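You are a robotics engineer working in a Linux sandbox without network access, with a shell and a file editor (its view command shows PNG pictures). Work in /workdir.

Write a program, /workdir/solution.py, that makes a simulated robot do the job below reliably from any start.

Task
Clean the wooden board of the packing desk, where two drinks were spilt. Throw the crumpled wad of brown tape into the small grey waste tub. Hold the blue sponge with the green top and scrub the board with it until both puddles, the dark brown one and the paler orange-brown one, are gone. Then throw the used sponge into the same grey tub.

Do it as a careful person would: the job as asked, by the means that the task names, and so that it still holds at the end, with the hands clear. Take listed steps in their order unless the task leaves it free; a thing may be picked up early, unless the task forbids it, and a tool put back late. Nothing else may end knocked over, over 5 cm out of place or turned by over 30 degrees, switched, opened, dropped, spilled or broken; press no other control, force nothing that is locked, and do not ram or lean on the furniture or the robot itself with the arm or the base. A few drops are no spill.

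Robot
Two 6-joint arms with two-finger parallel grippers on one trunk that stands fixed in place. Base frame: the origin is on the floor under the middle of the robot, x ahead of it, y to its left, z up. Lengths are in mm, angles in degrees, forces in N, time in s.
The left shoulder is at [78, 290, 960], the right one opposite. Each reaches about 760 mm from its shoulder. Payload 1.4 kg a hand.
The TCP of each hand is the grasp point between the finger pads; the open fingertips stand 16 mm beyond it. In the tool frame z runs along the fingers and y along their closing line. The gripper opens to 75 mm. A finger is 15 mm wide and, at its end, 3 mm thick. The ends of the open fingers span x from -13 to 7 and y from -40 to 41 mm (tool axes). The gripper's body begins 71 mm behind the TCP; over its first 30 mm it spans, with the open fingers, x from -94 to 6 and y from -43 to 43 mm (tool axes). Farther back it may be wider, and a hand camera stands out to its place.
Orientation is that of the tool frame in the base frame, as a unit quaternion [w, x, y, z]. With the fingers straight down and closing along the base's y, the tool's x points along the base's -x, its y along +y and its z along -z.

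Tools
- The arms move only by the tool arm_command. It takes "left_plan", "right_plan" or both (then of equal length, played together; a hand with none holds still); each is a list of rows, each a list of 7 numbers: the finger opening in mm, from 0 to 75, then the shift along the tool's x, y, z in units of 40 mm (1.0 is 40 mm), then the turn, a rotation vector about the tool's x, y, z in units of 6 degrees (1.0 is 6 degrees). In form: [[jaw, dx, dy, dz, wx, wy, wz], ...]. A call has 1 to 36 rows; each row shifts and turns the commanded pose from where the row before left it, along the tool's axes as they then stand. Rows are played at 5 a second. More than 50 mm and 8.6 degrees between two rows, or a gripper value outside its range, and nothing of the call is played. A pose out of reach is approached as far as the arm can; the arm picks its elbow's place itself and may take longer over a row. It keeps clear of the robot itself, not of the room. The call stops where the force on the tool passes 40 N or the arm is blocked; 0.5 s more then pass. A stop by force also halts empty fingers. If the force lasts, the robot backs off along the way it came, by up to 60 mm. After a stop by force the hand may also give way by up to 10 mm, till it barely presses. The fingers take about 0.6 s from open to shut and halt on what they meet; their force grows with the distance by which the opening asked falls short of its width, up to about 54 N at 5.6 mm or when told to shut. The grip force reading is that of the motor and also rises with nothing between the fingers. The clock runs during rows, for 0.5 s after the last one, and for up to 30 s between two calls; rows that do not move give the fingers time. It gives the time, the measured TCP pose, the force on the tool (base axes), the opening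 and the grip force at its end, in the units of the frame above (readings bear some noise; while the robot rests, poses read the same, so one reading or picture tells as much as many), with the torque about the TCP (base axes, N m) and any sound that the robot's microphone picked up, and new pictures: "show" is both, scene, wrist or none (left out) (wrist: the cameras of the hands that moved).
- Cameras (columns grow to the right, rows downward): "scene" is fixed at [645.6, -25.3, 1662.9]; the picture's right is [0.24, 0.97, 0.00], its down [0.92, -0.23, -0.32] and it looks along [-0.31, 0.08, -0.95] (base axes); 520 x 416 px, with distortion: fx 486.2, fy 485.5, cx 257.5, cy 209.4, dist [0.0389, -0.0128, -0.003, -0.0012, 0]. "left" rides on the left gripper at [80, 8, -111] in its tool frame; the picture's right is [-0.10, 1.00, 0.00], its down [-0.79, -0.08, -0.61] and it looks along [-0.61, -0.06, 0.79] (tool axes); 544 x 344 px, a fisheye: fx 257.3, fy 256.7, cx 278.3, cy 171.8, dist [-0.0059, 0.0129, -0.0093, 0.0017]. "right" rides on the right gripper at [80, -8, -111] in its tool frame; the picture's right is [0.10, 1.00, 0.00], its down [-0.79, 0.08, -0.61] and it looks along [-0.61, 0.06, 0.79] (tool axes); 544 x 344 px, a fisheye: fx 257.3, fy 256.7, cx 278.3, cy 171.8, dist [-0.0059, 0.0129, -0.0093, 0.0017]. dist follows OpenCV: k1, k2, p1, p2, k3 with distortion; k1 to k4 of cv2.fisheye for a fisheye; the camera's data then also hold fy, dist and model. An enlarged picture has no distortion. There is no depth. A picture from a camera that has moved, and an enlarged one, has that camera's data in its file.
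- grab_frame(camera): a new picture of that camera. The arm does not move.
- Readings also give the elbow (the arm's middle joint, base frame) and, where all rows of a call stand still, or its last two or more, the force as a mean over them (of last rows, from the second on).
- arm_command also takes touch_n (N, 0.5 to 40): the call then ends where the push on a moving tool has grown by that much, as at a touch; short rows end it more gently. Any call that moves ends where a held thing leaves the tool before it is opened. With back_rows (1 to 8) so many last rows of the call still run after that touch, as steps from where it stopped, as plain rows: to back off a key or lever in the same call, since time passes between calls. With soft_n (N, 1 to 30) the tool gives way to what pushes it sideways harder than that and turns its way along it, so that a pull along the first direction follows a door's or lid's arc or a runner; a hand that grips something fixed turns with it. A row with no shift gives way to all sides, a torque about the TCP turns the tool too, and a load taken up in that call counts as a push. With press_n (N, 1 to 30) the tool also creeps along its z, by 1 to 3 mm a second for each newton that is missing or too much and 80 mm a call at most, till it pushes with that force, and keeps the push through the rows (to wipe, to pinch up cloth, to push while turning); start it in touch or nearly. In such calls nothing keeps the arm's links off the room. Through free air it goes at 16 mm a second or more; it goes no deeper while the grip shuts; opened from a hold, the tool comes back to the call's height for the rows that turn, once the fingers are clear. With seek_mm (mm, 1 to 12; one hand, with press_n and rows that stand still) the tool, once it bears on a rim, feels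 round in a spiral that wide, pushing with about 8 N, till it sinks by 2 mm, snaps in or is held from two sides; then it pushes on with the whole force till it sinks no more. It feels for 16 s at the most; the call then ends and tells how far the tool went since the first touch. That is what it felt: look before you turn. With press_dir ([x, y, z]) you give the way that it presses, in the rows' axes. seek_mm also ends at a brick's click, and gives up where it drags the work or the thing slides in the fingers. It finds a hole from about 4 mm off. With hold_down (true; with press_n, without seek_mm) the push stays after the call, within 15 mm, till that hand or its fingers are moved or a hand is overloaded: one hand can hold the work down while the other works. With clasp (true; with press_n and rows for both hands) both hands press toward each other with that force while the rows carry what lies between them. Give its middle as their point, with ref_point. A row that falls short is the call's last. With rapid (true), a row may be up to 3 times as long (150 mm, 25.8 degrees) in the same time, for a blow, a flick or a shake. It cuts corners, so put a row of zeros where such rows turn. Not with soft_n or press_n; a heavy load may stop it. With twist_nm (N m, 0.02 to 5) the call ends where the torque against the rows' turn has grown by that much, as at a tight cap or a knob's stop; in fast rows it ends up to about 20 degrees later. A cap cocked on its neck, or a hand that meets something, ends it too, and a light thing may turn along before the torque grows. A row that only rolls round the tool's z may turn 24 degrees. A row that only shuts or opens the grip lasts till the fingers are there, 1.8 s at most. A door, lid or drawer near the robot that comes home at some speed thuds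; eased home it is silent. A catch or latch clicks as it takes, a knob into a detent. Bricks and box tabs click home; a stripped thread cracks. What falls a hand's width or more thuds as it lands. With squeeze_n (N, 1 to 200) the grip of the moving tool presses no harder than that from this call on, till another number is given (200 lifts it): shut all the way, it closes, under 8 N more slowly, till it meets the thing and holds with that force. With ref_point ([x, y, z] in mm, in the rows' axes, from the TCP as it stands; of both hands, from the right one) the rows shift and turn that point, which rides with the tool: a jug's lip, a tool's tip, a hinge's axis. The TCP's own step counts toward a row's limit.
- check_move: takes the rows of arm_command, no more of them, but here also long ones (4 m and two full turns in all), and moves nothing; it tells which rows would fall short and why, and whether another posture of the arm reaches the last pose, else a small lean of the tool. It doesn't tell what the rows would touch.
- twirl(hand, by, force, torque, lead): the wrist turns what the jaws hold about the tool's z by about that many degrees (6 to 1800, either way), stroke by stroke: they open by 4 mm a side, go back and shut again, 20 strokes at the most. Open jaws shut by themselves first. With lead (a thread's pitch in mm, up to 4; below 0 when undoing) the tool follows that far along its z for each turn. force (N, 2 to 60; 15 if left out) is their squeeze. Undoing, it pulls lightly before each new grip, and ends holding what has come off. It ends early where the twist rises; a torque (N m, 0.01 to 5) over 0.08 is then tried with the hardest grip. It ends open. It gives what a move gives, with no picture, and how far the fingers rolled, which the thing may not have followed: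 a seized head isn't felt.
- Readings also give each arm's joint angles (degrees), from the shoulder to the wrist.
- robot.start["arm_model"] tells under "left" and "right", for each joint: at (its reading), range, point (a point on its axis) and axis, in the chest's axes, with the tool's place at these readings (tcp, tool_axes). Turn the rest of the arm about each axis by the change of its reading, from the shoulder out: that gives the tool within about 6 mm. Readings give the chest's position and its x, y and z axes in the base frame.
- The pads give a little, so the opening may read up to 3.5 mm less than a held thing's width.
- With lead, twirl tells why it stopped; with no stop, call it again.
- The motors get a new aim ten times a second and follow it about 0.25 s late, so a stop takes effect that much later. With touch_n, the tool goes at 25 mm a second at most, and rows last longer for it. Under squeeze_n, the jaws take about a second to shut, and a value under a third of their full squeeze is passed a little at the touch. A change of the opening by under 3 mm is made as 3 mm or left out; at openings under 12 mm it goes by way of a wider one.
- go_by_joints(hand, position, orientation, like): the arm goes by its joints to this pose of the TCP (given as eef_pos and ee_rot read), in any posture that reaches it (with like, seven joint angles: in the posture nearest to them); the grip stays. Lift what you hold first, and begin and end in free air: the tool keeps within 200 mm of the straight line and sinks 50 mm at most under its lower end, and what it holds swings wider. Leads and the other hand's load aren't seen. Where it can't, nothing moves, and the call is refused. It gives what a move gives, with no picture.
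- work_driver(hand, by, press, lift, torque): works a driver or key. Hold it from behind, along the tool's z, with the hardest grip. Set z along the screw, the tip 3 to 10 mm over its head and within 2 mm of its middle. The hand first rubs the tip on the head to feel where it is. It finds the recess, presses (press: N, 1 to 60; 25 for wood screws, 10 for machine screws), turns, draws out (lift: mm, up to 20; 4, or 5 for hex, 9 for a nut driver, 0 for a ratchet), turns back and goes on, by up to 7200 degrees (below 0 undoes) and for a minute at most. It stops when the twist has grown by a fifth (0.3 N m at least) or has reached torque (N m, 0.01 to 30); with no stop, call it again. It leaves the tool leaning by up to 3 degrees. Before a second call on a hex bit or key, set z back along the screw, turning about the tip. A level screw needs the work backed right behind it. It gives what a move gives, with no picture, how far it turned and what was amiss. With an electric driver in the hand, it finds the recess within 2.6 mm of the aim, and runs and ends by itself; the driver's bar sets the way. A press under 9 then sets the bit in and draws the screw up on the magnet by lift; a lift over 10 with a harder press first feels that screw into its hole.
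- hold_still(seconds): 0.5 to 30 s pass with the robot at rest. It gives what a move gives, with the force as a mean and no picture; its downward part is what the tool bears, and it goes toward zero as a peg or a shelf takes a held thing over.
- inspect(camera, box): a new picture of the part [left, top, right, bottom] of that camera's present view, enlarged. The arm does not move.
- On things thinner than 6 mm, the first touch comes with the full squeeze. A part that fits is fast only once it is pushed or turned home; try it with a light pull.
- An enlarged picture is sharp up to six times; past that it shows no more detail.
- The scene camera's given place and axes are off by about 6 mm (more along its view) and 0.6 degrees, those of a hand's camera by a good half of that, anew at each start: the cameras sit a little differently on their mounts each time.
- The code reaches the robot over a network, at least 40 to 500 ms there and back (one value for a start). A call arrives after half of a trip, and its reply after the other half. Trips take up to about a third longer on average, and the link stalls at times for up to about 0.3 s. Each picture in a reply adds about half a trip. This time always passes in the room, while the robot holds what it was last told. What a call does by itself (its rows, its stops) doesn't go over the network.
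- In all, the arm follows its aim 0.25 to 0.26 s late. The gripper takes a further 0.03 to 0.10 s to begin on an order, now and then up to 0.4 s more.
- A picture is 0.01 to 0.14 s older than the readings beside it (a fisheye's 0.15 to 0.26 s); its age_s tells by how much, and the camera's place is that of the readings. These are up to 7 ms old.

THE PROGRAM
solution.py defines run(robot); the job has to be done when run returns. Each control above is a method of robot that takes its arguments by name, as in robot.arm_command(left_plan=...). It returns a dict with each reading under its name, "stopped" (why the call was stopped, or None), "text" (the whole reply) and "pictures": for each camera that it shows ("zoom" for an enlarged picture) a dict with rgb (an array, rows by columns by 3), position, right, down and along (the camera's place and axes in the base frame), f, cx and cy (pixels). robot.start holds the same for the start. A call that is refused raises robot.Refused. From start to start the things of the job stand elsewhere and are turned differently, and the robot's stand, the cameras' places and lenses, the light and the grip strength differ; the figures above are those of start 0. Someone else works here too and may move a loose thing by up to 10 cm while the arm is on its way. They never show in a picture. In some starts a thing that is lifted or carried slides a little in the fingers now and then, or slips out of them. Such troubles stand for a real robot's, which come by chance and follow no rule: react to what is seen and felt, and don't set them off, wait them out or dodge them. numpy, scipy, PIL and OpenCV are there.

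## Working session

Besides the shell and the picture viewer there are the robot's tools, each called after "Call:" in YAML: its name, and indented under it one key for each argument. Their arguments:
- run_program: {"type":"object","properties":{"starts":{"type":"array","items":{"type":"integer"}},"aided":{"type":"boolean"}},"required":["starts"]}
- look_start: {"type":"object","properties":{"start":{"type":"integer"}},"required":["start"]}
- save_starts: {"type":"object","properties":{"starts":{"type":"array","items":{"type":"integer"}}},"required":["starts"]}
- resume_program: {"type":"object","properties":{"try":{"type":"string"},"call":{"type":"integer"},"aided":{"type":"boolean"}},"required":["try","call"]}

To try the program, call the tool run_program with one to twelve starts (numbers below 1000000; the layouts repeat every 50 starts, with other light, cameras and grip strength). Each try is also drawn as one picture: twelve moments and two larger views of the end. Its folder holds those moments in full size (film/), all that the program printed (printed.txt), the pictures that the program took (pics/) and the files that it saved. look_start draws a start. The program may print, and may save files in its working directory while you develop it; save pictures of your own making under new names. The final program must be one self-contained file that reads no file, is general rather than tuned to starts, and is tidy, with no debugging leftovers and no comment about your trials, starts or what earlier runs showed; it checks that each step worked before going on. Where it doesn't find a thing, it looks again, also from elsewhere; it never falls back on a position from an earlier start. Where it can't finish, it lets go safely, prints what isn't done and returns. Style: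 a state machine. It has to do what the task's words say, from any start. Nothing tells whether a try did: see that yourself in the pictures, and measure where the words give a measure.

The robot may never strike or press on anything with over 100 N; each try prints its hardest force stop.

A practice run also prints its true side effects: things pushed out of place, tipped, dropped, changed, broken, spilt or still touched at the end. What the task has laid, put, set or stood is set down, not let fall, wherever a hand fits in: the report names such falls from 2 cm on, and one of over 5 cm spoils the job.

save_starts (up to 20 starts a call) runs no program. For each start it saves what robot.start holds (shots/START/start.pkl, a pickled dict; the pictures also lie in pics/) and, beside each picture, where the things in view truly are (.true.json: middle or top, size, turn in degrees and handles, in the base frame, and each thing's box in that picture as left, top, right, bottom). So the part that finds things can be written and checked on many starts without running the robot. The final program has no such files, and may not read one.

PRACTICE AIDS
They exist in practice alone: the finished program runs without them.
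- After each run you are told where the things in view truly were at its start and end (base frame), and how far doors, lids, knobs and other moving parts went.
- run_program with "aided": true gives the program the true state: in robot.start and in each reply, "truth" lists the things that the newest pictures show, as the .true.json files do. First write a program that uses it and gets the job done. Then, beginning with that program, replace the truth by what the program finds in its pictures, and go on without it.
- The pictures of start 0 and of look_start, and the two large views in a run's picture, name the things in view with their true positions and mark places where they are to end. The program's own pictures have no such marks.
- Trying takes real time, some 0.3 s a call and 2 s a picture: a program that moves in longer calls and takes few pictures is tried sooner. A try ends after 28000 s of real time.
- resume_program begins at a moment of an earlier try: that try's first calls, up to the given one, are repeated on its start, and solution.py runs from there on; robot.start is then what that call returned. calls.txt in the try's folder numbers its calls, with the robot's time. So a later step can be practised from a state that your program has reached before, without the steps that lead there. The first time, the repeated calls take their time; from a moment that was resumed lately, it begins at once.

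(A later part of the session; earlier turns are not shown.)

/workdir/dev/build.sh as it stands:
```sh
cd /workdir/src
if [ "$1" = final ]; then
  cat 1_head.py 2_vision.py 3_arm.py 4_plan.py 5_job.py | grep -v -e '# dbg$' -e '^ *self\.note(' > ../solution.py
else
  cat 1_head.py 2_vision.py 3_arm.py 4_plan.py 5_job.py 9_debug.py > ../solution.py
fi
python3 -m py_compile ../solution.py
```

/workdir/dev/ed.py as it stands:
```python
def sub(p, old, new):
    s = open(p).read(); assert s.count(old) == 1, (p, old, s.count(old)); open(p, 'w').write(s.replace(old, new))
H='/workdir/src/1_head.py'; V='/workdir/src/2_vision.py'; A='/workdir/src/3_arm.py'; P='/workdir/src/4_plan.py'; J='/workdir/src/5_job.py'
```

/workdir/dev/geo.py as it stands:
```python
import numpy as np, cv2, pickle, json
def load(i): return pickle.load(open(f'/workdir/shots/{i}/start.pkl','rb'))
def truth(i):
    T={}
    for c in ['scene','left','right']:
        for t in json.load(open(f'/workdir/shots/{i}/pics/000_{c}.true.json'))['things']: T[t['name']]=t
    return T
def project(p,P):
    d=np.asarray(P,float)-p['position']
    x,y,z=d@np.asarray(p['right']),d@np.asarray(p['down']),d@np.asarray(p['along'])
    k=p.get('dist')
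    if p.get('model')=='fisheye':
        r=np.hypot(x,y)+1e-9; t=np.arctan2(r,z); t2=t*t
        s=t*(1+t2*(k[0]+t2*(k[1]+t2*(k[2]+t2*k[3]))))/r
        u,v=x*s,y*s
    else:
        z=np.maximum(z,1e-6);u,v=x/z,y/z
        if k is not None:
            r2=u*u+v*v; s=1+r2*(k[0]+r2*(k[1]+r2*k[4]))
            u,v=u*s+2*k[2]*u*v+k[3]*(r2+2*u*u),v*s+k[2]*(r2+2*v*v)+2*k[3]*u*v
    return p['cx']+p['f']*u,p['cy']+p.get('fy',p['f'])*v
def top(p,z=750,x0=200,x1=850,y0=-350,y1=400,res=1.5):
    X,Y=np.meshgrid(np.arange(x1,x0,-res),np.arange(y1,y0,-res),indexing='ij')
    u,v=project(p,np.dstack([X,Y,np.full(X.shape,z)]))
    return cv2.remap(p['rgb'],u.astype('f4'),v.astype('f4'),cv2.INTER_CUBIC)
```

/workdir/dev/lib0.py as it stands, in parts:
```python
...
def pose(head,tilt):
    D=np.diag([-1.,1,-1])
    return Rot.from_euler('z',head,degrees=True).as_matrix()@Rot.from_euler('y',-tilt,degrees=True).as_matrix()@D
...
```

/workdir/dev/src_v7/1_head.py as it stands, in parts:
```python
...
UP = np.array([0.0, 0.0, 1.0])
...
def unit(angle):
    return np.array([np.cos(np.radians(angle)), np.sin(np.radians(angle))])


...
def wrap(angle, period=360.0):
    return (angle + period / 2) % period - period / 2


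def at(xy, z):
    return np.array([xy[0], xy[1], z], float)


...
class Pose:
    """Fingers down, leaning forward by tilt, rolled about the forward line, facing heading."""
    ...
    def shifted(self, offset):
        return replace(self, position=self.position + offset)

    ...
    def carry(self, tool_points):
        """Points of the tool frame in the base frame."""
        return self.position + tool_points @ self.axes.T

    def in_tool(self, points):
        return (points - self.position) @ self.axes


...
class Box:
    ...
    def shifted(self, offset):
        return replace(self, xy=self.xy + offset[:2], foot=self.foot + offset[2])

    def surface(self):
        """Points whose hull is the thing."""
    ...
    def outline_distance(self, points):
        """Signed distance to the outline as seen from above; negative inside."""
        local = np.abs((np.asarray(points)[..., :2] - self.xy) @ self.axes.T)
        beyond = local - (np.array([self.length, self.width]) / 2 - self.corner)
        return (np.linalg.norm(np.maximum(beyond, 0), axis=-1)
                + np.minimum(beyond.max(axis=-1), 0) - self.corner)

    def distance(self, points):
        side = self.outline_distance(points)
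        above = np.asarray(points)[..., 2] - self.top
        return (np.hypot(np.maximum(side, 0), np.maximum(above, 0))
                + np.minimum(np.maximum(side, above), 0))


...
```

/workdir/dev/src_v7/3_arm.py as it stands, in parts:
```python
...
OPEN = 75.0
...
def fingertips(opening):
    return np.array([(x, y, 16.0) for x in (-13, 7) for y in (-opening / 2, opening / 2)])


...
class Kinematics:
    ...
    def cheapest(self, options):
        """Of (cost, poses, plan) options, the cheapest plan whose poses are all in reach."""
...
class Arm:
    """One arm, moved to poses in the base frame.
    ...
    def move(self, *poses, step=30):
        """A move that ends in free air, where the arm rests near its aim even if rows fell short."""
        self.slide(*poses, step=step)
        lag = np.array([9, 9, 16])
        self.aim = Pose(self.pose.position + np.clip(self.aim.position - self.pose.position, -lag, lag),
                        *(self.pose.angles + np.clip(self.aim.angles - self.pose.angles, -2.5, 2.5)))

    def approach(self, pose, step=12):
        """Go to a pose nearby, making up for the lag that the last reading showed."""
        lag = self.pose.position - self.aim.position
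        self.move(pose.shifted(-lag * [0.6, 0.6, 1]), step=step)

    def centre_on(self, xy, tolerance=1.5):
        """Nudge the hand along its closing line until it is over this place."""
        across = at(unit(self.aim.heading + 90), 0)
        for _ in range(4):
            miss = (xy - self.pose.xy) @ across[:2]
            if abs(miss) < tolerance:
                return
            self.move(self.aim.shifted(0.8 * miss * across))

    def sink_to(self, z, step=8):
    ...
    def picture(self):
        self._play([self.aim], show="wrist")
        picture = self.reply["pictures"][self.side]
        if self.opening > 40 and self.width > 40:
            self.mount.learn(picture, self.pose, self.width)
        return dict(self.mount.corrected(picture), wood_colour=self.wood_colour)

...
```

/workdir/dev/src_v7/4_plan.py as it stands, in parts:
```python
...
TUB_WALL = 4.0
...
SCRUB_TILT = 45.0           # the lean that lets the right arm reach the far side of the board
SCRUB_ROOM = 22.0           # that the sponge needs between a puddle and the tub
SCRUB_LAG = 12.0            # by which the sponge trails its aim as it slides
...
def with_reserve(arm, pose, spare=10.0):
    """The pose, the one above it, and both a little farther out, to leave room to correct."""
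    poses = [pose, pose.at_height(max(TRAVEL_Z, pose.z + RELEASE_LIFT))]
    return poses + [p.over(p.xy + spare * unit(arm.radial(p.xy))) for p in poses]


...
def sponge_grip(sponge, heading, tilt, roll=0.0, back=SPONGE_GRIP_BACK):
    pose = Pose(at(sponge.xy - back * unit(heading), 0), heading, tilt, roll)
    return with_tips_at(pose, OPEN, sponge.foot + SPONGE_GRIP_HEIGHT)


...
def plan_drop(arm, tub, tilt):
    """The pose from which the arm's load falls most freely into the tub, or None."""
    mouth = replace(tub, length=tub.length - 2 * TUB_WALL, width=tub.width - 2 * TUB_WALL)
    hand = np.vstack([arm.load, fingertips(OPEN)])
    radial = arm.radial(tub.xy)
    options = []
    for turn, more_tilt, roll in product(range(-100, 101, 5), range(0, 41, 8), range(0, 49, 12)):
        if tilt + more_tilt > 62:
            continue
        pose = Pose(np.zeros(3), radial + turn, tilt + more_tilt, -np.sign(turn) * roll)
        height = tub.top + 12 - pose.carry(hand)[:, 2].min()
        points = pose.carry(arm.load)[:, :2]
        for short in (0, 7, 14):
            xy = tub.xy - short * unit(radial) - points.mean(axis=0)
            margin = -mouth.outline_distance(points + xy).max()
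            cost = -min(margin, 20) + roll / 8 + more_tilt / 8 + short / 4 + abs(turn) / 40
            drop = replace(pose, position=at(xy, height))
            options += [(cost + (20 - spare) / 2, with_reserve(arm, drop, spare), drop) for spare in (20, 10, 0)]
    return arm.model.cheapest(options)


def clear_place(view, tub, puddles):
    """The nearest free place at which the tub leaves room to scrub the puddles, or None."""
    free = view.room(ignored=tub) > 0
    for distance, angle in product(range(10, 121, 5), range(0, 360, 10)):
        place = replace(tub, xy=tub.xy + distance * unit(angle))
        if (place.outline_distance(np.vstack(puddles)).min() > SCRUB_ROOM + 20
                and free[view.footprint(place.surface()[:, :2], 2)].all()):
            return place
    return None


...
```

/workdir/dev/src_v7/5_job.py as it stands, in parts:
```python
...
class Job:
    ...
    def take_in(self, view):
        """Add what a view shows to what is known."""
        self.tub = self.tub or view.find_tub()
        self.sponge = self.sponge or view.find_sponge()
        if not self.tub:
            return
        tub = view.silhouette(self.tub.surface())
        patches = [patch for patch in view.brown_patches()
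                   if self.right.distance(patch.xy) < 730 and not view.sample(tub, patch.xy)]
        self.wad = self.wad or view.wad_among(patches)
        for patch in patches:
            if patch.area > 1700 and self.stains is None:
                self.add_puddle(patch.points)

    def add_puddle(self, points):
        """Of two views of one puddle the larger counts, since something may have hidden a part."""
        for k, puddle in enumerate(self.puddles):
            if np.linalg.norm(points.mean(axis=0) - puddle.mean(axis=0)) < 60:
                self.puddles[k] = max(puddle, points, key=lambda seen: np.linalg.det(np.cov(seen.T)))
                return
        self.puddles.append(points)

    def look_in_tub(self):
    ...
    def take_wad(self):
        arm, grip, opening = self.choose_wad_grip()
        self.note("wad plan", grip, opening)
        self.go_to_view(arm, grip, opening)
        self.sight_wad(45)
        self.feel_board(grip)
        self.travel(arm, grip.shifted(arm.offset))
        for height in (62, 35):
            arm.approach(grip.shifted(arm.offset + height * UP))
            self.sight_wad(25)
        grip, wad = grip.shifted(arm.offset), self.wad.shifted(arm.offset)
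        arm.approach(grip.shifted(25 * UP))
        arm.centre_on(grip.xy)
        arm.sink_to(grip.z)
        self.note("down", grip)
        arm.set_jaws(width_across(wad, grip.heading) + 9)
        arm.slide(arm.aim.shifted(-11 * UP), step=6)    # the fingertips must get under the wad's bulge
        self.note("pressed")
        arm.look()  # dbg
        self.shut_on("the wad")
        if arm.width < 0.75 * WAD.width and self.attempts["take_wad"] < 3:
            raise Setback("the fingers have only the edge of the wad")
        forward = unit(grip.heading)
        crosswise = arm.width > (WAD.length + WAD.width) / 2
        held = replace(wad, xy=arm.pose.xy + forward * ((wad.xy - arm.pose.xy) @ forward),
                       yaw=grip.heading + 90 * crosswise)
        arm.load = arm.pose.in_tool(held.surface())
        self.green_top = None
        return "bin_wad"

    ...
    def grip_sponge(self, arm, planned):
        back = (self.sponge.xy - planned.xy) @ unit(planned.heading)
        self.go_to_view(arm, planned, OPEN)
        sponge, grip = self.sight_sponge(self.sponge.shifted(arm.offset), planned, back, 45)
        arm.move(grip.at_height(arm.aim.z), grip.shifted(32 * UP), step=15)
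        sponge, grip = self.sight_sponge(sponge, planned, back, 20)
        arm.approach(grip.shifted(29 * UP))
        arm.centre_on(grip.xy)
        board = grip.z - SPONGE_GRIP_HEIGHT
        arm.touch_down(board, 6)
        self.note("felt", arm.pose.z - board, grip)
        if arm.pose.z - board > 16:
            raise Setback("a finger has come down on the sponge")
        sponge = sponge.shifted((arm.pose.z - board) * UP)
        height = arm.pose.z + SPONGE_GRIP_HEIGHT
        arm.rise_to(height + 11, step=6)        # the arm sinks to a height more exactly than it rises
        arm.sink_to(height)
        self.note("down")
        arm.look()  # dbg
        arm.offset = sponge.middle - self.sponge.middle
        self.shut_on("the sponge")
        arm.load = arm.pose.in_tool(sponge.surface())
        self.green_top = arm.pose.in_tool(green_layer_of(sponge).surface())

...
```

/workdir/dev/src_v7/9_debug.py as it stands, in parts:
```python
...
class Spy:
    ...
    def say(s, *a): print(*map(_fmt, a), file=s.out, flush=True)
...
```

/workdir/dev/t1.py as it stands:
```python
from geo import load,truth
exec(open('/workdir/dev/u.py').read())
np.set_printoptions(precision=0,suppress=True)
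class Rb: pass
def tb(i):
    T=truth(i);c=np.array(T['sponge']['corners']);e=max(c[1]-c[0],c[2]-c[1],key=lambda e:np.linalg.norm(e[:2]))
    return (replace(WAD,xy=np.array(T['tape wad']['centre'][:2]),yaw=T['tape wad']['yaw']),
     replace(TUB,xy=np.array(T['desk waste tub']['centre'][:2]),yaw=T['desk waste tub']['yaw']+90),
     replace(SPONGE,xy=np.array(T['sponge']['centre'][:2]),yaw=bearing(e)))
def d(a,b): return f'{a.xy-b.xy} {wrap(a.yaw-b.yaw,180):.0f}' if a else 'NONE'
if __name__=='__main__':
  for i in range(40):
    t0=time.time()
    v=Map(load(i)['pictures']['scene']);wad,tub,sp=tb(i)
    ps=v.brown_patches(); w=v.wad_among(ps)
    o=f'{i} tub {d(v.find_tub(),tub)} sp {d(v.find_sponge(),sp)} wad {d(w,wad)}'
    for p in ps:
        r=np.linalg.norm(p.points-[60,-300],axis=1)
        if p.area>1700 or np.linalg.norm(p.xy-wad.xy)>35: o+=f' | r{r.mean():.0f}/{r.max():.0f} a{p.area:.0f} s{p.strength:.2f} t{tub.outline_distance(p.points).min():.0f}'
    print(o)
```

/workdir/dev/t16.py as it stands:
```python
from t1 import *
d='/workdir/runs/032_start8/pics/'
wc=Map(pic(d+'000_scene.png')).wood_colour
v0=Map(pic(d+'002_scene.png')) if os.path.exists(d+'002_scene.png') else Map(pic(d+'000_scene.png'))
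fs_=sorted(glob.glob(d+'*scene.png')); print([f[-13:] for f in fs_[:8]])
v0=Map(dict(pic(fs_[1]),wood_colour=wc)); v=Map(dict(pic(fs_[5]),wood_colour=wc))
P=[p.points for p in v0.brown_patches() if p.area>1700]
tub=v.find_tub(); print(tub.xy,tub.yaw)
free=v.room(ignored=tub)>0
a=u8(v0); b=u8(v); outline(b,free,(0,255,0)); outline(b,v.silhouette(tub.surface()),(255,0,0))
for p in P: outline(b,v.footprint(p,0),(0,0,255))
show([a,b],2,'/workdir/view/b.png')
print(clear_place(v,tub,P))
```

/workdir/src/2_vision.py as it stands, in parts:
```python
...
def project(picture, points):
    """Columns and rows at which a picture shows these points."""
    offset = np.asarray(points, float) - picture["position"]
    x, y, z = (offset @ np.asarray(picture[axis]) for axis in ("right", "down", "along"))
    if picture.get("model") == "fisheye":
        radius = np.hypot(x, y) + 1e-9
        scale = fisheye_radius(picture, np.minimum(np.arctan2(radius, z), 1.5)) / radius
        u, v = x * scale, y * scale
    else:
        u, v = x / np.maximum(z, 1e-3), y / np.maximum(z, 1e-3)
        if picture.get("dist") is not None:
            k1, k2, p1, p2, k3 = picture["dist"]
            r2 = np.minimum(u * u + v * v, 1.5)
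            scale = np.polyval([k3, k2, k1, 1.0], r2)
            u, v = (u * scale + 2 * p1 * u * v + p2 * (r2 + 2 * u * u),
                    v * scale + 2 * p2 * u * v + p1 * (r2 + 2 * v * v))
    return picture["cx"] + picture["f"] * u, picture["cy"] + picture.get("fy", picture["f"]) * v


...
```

```bash
cd /workdir/dev; cat > e43.py <<'E'
from ed import *
sub(A,'''    def centre_on(self, xy, tolerance=1.5):
        """Nudge the hand along its closing line until it is over this place."""
        across = at(unit(self.aim.heading + 90), 0)
        for _ in range(4):
            miss = (xy - self.pose.xy) @ across[:2]
            if abs(miss) < tolerance:
                return
            self.move(self.aim.shifted(0.8 * miss * across))
''','''    def come_down_to(self, pose):
        """Meet a pose exactly along the closing line.

        The hand swerves as it starts to sink, so each correction is made by way of a higher place.
        """
        for _ in range(4):
            aim = pose.shifted(self.aim.position - self.pose.position)
            self.move(aim.shifted(25 * UP), aim, step=10)
            self.robot.say("   cd", (pose.xy - self.pose.xy) @ unit(pose.heading + 90), self.pose.position - pose.position)  # dbg
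            if abs((pose.xy - self.pose.xy) @ unit(pose.heading + 90)) < 1.5:
                return
''')
sub(J,'''        arm.approach(grip.shifted(25 * UP))
        arm.centre_on(grip.xy)
''','''        arm.come_down_to(grip.shifted(25 * UP))
''')
sub(J,'''        arm.approach(grip.shifted(29 * UP))
        arm.centre_on(grip.xy)
''','''        arm.come_down_to(grip.shifted(29 * UP))
''')
sub(P,'SCRUB_ROOM = 22.0 ','SCRUB_ROOM = 30.0 ')
sub(P,'SCRUB_ROOM + 20','SCRUB_ROOM + 18')
sub(J,'''                self.add_puddle(patch.points)

    def add_puddle(self, points):
        """Of two views of one puddle the larger counts, since something may have hidden a part."""
        for k, puddle in enumerate(self.puddles):
            if np.linalg.norm(points.mean(axis=0) - puddle.mean(axis=0)) < 60:
                self.puddles[k] = max(puddle, points, key=lambda seen: np.linalg.det(np.cov(seen.T)))
                return
        self.puddles.append(points)
''','''                self.add_puddle(patch.points, view.rough)

    def add_puddle(self, points, rough):
        """Exact views of one puddle add up, since a part of it may have been hidden or have spread."""
        for k, puddle in enumerate(self.puddles):
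            if np.linalg.norm(points.mean(axis=0) - puddle.mean(axis=0)) < 80:
                if not rough:
                    self.puddles[k] = np.unique(np.vstack([puddle, points]).round(), axis=0)
                return
        if not rough or len(self.puddles) < 2:
            self.puddles.append(points)
''')
sub(V,'''        if picture.get("model") == "fisheye":
            seen &=''','''        self.rough = picture.get("model") == "fisheye"      # a hand camera's place is less sure
        if self.rough:
            seen &=''')
E
python3 e43.py; python3 t16.py; cat t3.py; cat t15.py
```

```text
['000_scene.png', '004_scene.png', '037_scene.png', '040_scene.png', '045_scene.png', '051_scene.png', '059_scene.png', '067_scene.png']
[634. -20.] 138.3411032637959
Box(xy=array([634.,  55.]), yaw=np.float64(138.3411032637959), length=130.0, width=100.0, height=60.0, corner=14.0, profile=((0, 5), (1, 0)), foot=np.float64(750.0))
from t1 import *
for i in (map(int,sys.argv[1:]) if len(sys.argv)>1 else range(40)):
    t0=time.time()
    r=Rb();r.start=load(i);A={s:Arm(r,s) for s in ('left','right')}
    wad,tub,sp=tb(i); v=Map(r.start['pictures']['scene'])
    o=f'{i} '
    gs=[(plan_wad_grip(A[s],wad,[tub,sp],[]),s) for s in A]
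    g,s=min(((g,s) for g,s in gs if g),key=lambda x:x[0][0]+8*(x[1]=='left'))
    o+=f'{s[0]}:{g[0]:.0f} sk{wrap(g[1].heading-wad.yaw,180):.0f} {g[1].angles[1:]} o{g[2]:.0f} a{np.linalg.norm(g[1].xy-wad.xy):.0f} c{tub.distance(g[1].carry(gripper_points(g[2]))).min():.0f} '
    A[s].load=g[1].in_tool(wad.surface()); d=plan_drop(A[s],tub,g[1].tilt); op=replace(tub,length=122,width=92)
    o+=f'wm{-op.outline_distance(d.carry(A[s].load)).max():.0f} | ' if d else 'NOWDROP '
    arm=A['right']
    g=arm.model.cheapest([(c,with_reserve(arm,p),(c,p)) for c,p in sponge_grips(arm,sp,[tub],[45]) if c<40])
    if g: o+=f'direct {g[0]:.0f} turn {g[1].heading-arm.radial(sp.xy):.0f}'
    else:
        h=plan_handover(A['left'],arm,v,sp,tub)
        o+=f'hand {h[0].angles} cr{crowding(h[0].carry(gripper_points(75)),[tub]):.0f} -> {h[1].xy} {h[1].heading:.0f}' if h else 'NO HANDOVER'
    grip=sponge_grip(sp,sp.yaw,45);arm.load=grip.in_tool(sp.surface())
    d=plan_drop(arm,tub,45)
    o+=f' | r{arm.distance(tub.xy):.0f} rel{wrap(tub.yaw-arm.radial(tub.xy),180):.0f} {d.angles-[arm.radial(tub.xy),0,0]} m{-op.outline_distance(d.carry(arm.load)).max():.0f} res{int(arm.model.reaches(with_reserve(arm,d,20)).all())}' if d else ' nodrop'
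    print(o,f'{time.time()-t0:.0f}s')
import re,glob,sys,numpy as np
def nums(s): return np.array([float(x) for x in re.findall(r'-?[\d.]+',s)])
rows=[]
for d in sorted(glob.glob('/workdir/runs/*')):
    if not int(sys.argv[1])<=int(d.split('/')[-1][:3])<=int(sys.argv[2]): continue
    try: L=open(d+'/log.txt').read()
    except: continue
    if 'STATE bin_sponge' not in L: continue
    yaw=re.findall(r'survey Box\(\[.*?\] yaw (-?\d+)',L)[-1]
    L=L[L.rindex('STATE bin_sponge'):]
    m=re.search(r'release Pose\(\[(.*?)\] \[(.*?)\]\).*T:sponge\[(.*?)\].*T:tub\[(.*?)\]',L); e=re.findall(r'T:sponge\[(.*?)\].*T:tub\[(.*?)\]',L)
    if not m or not e: continue
    a=nums(m[2]);y=np.radians(float(yaw));R=np.array([[np.cos(y),np.sin(y)],[-np.sin(y),np.cos(y)]])
    rows.append((abs(a[2]),d.split('/')[-1],a[1],(a[0]-float(yaw)+90)%180-90,*(R@(nums(m[3])-nums(m[4]))[:2]),nums(m[3])[2],*(R@(nums(e[-1][0])-nums(e[-1][1]))[:2]),nums(e[-1][0])[2]))
for r in sorted(rows):
    if r[0]>0 or r[-1]>783: print('roll %.0f %s tilt %.0f skew %.0f held %.0f %.0f z%.0f -> %.0f %.0f z%.0f'%r)
print(len(rows))
```

```bash
cd /workdir/dev; python3 t15.py 22 33; cat > t24.py <<'E'
from t1 import *
def plan(arm,tub,tilt,rolls,tilts):
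    mouth = replace(tub, length=tub.length - 2 * TUB_WALL, width=tub.width - 2 * TUB_WALL)
    hand = np.vstack([arm.load, fingertips(OPEN)])
    radial = arm.radial(tub.xy)
    options = []
    for turn, more_tilt, roll in product(range(-100, 101, 5), tilts, rolls):
        if tilt + more_tilt > 62: continue
        pose = Pose(np.zeros(3), radial + turn, tilt + more_tilt, -np.sign(turn) * roll)
        height = tub.top + 12 - pose.carry(hand)[:, 2].min()
        points = pose.carry(arm.load)[:, :2]
        for short in (0, 7, 14):
            xy = tub.xy - short * unit(radial) - points.mean(axis=0)
            margin = -mouth.outline_distance(points + xy).max()
            cost = -min(margin, 20) + roll / 8 + abs(more_tilt) / 8 + short / 4 + abs(turn) / 40
            drop = replace(pose, position=at(xy, height))
            options += [(cost + (20 - spare) / 2, with_reserve(arm, drop, spare), (drop,margin,spare,turn)) for spare in (20, 10, 0)]
    return arm.model.cheapest(options)
for i in range(40):
    r=Rb();r.start=load(i);arm=Arm(r,'right')
    wad,tub,sp=tb(i)
    grip=sponge_grip(sp,sp.yaw,45);arm.load=grip.in_tool(sp.surface())
    o=f'{i} r{arm.distance(tub.xy):.0f} rel{wrap(tub.yaw-arm.radial(tub.xy),180):.0f}'
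    for rolls,tilts in ((range(0,49,12),range(0,41,8)),(range(0,37,12),range(0,41,8)),(range(0,37,12),range(-32,41,8))):
        d,m,s,t=plan(arm,tub,45,rolls,tilts)
        o+=f' | turn{t} tilt{d.tilt:.0f} roll{d.roll:.0f} m{m:.0f} s{s}'
        if abs(d.roll)<40 and m>9 and rolls[-1]==48: o='';break
    if o: print(o)
E
python3 t24.py
```

```text
roll 0 027_start7 tilt 46 skew -1 held -6 -2 z835 -> 4 12 z785
roll 12 026_start25 tilt 54 skew 3 held -1 -1 z844 -> -4 -11 z778
roll 12 027_start39 tilt 54 skew 2 held -3 -8 z856 -> 0 -6 z778
roll 12 028_start18 tilt 46 skew -5 held -1 1 z843 -> 3 4 z781
roll 12 028_start30 tilt 46 skew 4 held -3 -3 z846 -> 1 -7 z778
roll 12 028_start34 tilt 54 skew 3 held -1 -5 z849 -> 5 -8 z781
roll 12 032_start25 tilt 46 skew 8 held -5 1 z844 -> -10 -4 z781
roll 12 032_start51 tilt 46 skew 1 held -5 0 z851 -> 9 11 z785
roll 24 022_start22 tilt 44 skew 2 held -4 2 z853 -> 3 -3 z784
roll 24 026_start17 tilt 46 skew 0 held -3 2 z851 -> -6 5 z780
roll 24 027_start10 tilt 46 skew 0 held -4 0 z851 -> -9 6 z783
roll 24 027_start26 tilt 47 skew -0 held -5 -0 z850 -> -8 -7 z777
roll 24 028_start20 tilt 54 skew 3 held -3 -1 z859 -> 4 -9 z776
roll 24 028_start27 tilt 46 skew 2 held -4 -1 z846 -> 2 -6 z781
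roll 24 030_start18 tilt 46 skew -1 held 2 -4 z848 -> 4 6 z778
roll 24 030_start38 tilt 46 skew 1 held -4 -1 z845 -> -4 -5 z781
roll 24 032_start24 tilt 54 skew -2 held 1 1 z853 -> 1 -0 z782
roll 36 026_start22 tilt 45 skew -1 held -2 7 z858 -> -9 -2 z779
roll 36 027_start12 tilt 46 skew 1 held -3 -4 z849 -> -4 10 z783
roll 36 032_start22 tilt 46 skew -0 held -3 2 z855 -> -5 -1 z783
roll 48 022_start6 tilt 44 skew -2 held -10 4 z837 -> -14 7 z770
roll 48 026_start31 tilt 46 skew 2 held 1 -11 z828 -> -6 0 z779
roll 48 026_start8 tilt 46 skew -0 held -2 6 z854 -> -7 4 z788
roll 48 027_start14 tilt 47 skew -0 held -2 1 z857 -> -1 2 z779
roll 48 027_start35 tilt 46 skew -2 held -2 1 z850 -> -5 -2 z777
roll 48 028_start16 tilt 46 skew -1 held -4 5 z854 -> -0 3 z781
roll 48 028_start19 tilt 47 skew 1 held -2 2 z858 -> -4 -1 z778
roll 48 030_start36 tilt 45 skew -1 held 1 1 z858 -> -3 14 z781
roll 48 030_start54 tilt 46 skew -2 held -4 3 z857 -> 13 -25 z786
roll 48 030_start56 tilt 47 skew 2 held -4 0 z855 -> -4 -1 z778
roll 48 030_start58 tilt 46 skew 1 held -2 4 z855 -> -14 10 z780
roll 48 030_start67 tilt 46 skew 1 held 2 -1 z858 -> -5 -31 z786
roll 48 032_start31 tilt 46 skew -1 held -2 2 z853 -> 5 13 z780
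roll 48 032_start60 tilt 46 skew 2 held 1 11 z854 -> 7 -5 z796
57
4 r686 rel-74 | turn-75 tilt45 roll48 m14 s20 | turn-60 tilt61 roll36 m10 s20 | turn-60 tilt61 roll36 m10 s20
6 r662 rel-71 | turn-70 tilt45 roll48 m14 s20 | turn-70 tilt45 roll36 m12 s20 | turn-70 tilt45 roll36 m12 s20
8 r673 rel-78 | turn-80 tilt45 roll48 m13 s20 | turn-65 tilt61 roll36 m10 s20 | turn-65 tilt61 roll36 m10 s20
12 r648 rel-71 | turn-70 tilt45 roll48 m14 s20 | turn-70 tilt45 roll36 m12 s20 | turn-70 tilt45 roll36 m12 s20
14 r651 rel-77 | turn-75 tilt45 roll48 m13 s20 | turn-75 tilt45 roll36 m11 s20 | turn-75 tilt45 roll36 m11 s20
16 r625 rel-78 | turn-75 tilt45 roll48 m12 s20 | turn-70 tilt61 roll24 m11 s20 | turn-70 tilt61 roll24 m11 s20
17 r636 rel-70 | turn-70 tilt45 roll48 m14 s20 | turn-70 tilt45 roll36 m12 s20 | turn-70 tilt45 roll36 m12 s20
19 r655 rel-66 | turn-65 tilt45 roll48 m13 s20 | turn-65 tilt45 roll36 m12 s20 | turn-65 tilt45 roll36 m12 s20
20 r637 rel-73 | turn-75 tilt45 roll48 m13 s20 | turn-75 tilt45 roll36 m11 s20 | turn-75 tilt45 roll36 m11 s20
22 r624 rel-77 | turn-75 tilt45 roll48 m12 s20 | turn-70 tilt61 roll24 m11 s20 | turn-70 tilt61 roll24 m11 s20
27 r625 rel-78 | turn-75 tilt45 roll48 m12 s20 | turn-70 tilt61 roll24 m11 s20 | turn-70 tilt61 roll24 m11 s20
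31 r685 rel-74 | turn-75 tilt45 roll48 m14 s20 | turn-60 tilt61 roll36 m10 s20 | turn-60 tilt61 roll36 m10 s20
35 r616 rel-82 | turn-80 tilt45 roll48 m13 s20 | turn-80 tilt45 roll36 m11 s20 | turn-80 tilt45 roll36 m11 s20
36 r693 rel-68 | turn-70 tilt45 roll48 m13 s20 | turn-60 tilt61 roll36 m11 s20 | turn-60 tilt61 roll36 m11 s20
```

```bash
cd /workdir/dev; cat > e44.py <<'E'
from ed import *
sub(P,'cost = -min(margin, 20) + roll / 8 + more_tilt / 8','cost = -min(margin, 20) + roll ** 2 / 200 + more_tilt / 8')
E
python3 e44.py; sh build.sh; grep -v '   td' ../runs/032_start61/log.txt | cut -c1-230 | sed -n 22,50p; ls ../runs/032_start61/pics | grep png | tr '\n' ' '; cat m.py
```

```text
#34 t64 p9 sponge seen <Box([510.5 214.6] yaw -78 foot 780.5) m0.20 l2.8> |l [503.3 233.6 867.8] [-80.1  25.    0.6] w74.9 F[-5.5 -0.5 -0.7] T:sponge[504. 210. 766.]
#36 t67 p10 sponge seen <Box([507.4 212. ] yaw -78 foot 782.2) m0.25 l3.9> |l [509.7 218.3 827.2] [-78.5  25.5   3.6] w74.9 F[-0.2  0.5  1.8] T:sponge[504. 210. 766.]
#45 t76 p10 felt -7.59 Pose([504.1 216.4 790. ] [-77.9  25.    3.6]) |l [507.5 216.  770.4] [-77.9  25.6   4. ] w74.9 F[-2.3  0.4  7.6] T:sponge[494. 207. 783.]
#48 t80 p10 down |l [507.8 216.2 781.5] [-77.9  25.6   4.1] w74.9 F[-0.3  0.3  1.6] T:sponge[493. 207. 783.]
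#50 t85 p11 gripped |l [508.  217.2 780.2] [-77.7  25.4   4.3] w25.5 F[-2.8  0.   2.3] T:sponge[508. 210. 782.]
#57 t97 p11 put |l [401.5 208.4 775.8] [55.9 25.1  3.6] w25.5 F[-2.2  0.5  6.4] T:sponge[407. 225. 781.]
#61 t108 p11 let go |l [396.9 210.7 820.5] [55.8 24.8  5. ] w11.8 F[-2.4  1.8  0. ] T:sponge[399. 229. 782.]
#65 t112 p11 put |l [409.7 204.6 805.4] [55.8 25.6  2. ] w11.8 F[-0.9 -1.   8.5] T:sponge[406. 226. 777.]
#69 t123 p11 let go |l [398.2 209.4 855.2] [55.7 24.7  4.8] w0.0 F[-0.2  0.6 -1.2] T:sponge[400. 228. 783.]
#69 t123 p11 STATE survey 
#73 t130 p13 in tub True False |l [ 301.5  389.7 1029.2] [20.  18.4  0. ] w0.0 F[-1.1 -0.5 -0.6]
#73 t130 p13 survey Box([595.3  83.3] yaw 34 foot 750.0) None None <[431.1  85. ] [ 652.8 -103.9]> |l [ 301.5  389.7 1029.2] [20.  18.4  0. ] w0.0 F[-1.1 -0.5 -0.6]
#73 t130 p13 STATE search 
#95 t164 p27 in tub True False |l [ 301.9  388.6 1028.8] [20.  18.   0.2] w0.0 F[-3.3 -0.9 -3.7]
#95 t164 p27 search Box([595.3  83.3] yaw 34 foot 750.0) None None <[449.3  66.8] [ 693.9 -133.4]> |l [ 301.9  388.6 1028.8] [20.  18.   0.2] w0.0 F[-3.3 -0.9 -3.7]
#95 t164 p27 STATE survey 
#97 t164 p29 in tub True False |l [ 301.9  388.6 1028.8] [20.  18.   0.2] w0.0 F[-3.3 -0.9 -3.7]
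#97 t164 p29 survey Box([595.3  83.3] yaw 34 foot 750.0) None None <[449.3  66.8] [ 693.9 -133.4]> |l [ 301.9  388.6 1028.8] [20.  18.   0.2] w0.0 F[-3.3 -0.9 -3.7]
#97 t164 p29 STATE search 
#119 t198 p43 in tub True False |l [ 301.5  389.9 1028.7] [20.1 18.   0.1] w0.0 F[-1.5  0.1 -1.7]
#119 t198 p43 search Box([595.3  83.3] yaw 34 foot 750.0) None None <[449.3  66.8] [ 694.1 -133.4] [ 641.9 -100.1]> |l [ 301.5  389.9 1028.7] [20.1 18.   0.1] w0.0 F[-1.5  0.1 -1.7]
#119 t198 p43 STATE survey 
#121 t198 p45 in tub True False |l [ 301.5  389.9 1028.7] [20.1 18.   0.1] w0.0 F[-1.5  0.1 -1.7]
#121 t198 p45 survey Box([595.3  83.3] yaw 35 foot 750.0) None None <[449.3  66.8] [ 694.1 -133.4] [ 641.9 -100.1]> |l [ 301.5  389.9 1028.7] [20.1 18.   0.1] w0.0 F[-1.5  0.1 -1.7]
#121 t198 p45 STATE search 
#143 t233 p59 in tub True False |l [ 301.2  388.8 1028.7] [20.1 17.9  0.1] w0.0 F[-2.6 -2.5 -2.1]
#143 t233 p59 search Box([595.3  83.3] yaw 35 foot 750.0) None None <[449.3  66.8] [ 694.1 -133.4] [ 641.9 -100.1]> |l [ 301.2  388.8 1028.7] [20.1 17.9  0.1] w0.0 F[-2.6 -2.5 -2.1]
#143 t233 p59 STATE survey 
#145 t233 p61 in tub True False |l [ 301.2  388.8 1028.7] [20.1 17.9  0.1] w0.0 F[-2.6 -2.5 -2.1]
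000_left.png 000_right.png 000_scene.png 002_scene.png 005_right.png 017_right.png 019_right.png 025_right.png 032_scene.png 038_scene.png 039_zoom.png 042_left.png 044_left.png 060_left.png 090_scene.png 091_zoom.png 092_zoom.png 093_zoom.png 094_zoom.png 095_zoom.png 096_zoom.png 097_zoom.png 098_zoom.png 099_zoom.png 100_zoom.png 103_right.png 107_right.png 110_left.png 114_left.png 116_zoom.png 117_scene.png 118_zoom.png 119_zoom.png 120_zoom.png 121_zoom.png 122_zoom.png 123_zoom.png 124_zoom.png 125_zoom.png 126_zoom.png 127_zoom.png 129_right.png 133_right.png 137_left.png 140_left.png 143_zoom.png 144_scene.png 145_zoom.png 146_zoom.png 147_zoom.png 148_zoom.png 149_zoom.png 150_zoom.png 151_zoom.png 152_zoom.png 153_zoom.png 154_zoom.png 156_right.png 160_right.png 163_left.png 167_left.png 169_zoom.png 170_scene.png 171_zoom.png 172_zoom.png 173_zoom.png 174_zoom.png 175_zoom.png 176_zoom.png 177_zoom.png 178_zoom.png 179_zoom.png 180_zoom.png 182_right.png 186_right.png 189_left.png 193_left.png 195_zoom.png 196_scene.png 197_zoom.png 198_zoom.png 199_zoom.png 200_zoom.png 201_zoom.png 202_zoom.png 203_zoom.png 204_zoom.png 205_zoom.png 206_zoom.png 208_right.png 212_right.png 215_left.png 218_left.png 221_zoom.png 222_scene.png 223_zoom.png 224_zoom.png 225_zoom.png 226_zoom.png 227_zoom.png 228_zoom.png 229_zoom.png 230_zoom.png 231_zoom.png 232_zoom.png 234_right.png 238_right.png 241_left.png 244_left.png 247_zoom.png 248_scene.png 249_zoom.png 250_zoom.png 251_zoom.png 252_zoom.png 253_zoom.png 254_zoom.png 255_zoom.png 256_zoom.png 257_zoom.png 258_zoom.png 260_right.png 263_right.png 267_left.png 270_left.png 272_zoom.png 273_scene.png 274_zoom.png import sys,numpy as np,cv2,os
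from PIL import Image
out=sys.argv[1]; n=int(sys.argv[2]); fs=sys.argv[3:]
ims=[np.array(Image.open(f).convert('RGB')) for f in fs]
H=max(i.shape[0] for i in ims);W=max(i.shape[1] for i in ims)
o=[]
for f,i in zip(fs,ims):
    c=np.zeros((H,W,3),'u1');c[:i.shape[0],:i.shape[1]]=i
    cv2.putText(c,os.path.basename(f)[:-4],(5,18),0,0.55,(255,255,0),1,cv2.LINE_AA);o.append(c)
while len(o)%n:o.append(o[0]*0)
Image.fromarray(np.vstack([np.hstack(o[k:k+n]) for k in range(0,len(o),n)])).save(out)
```

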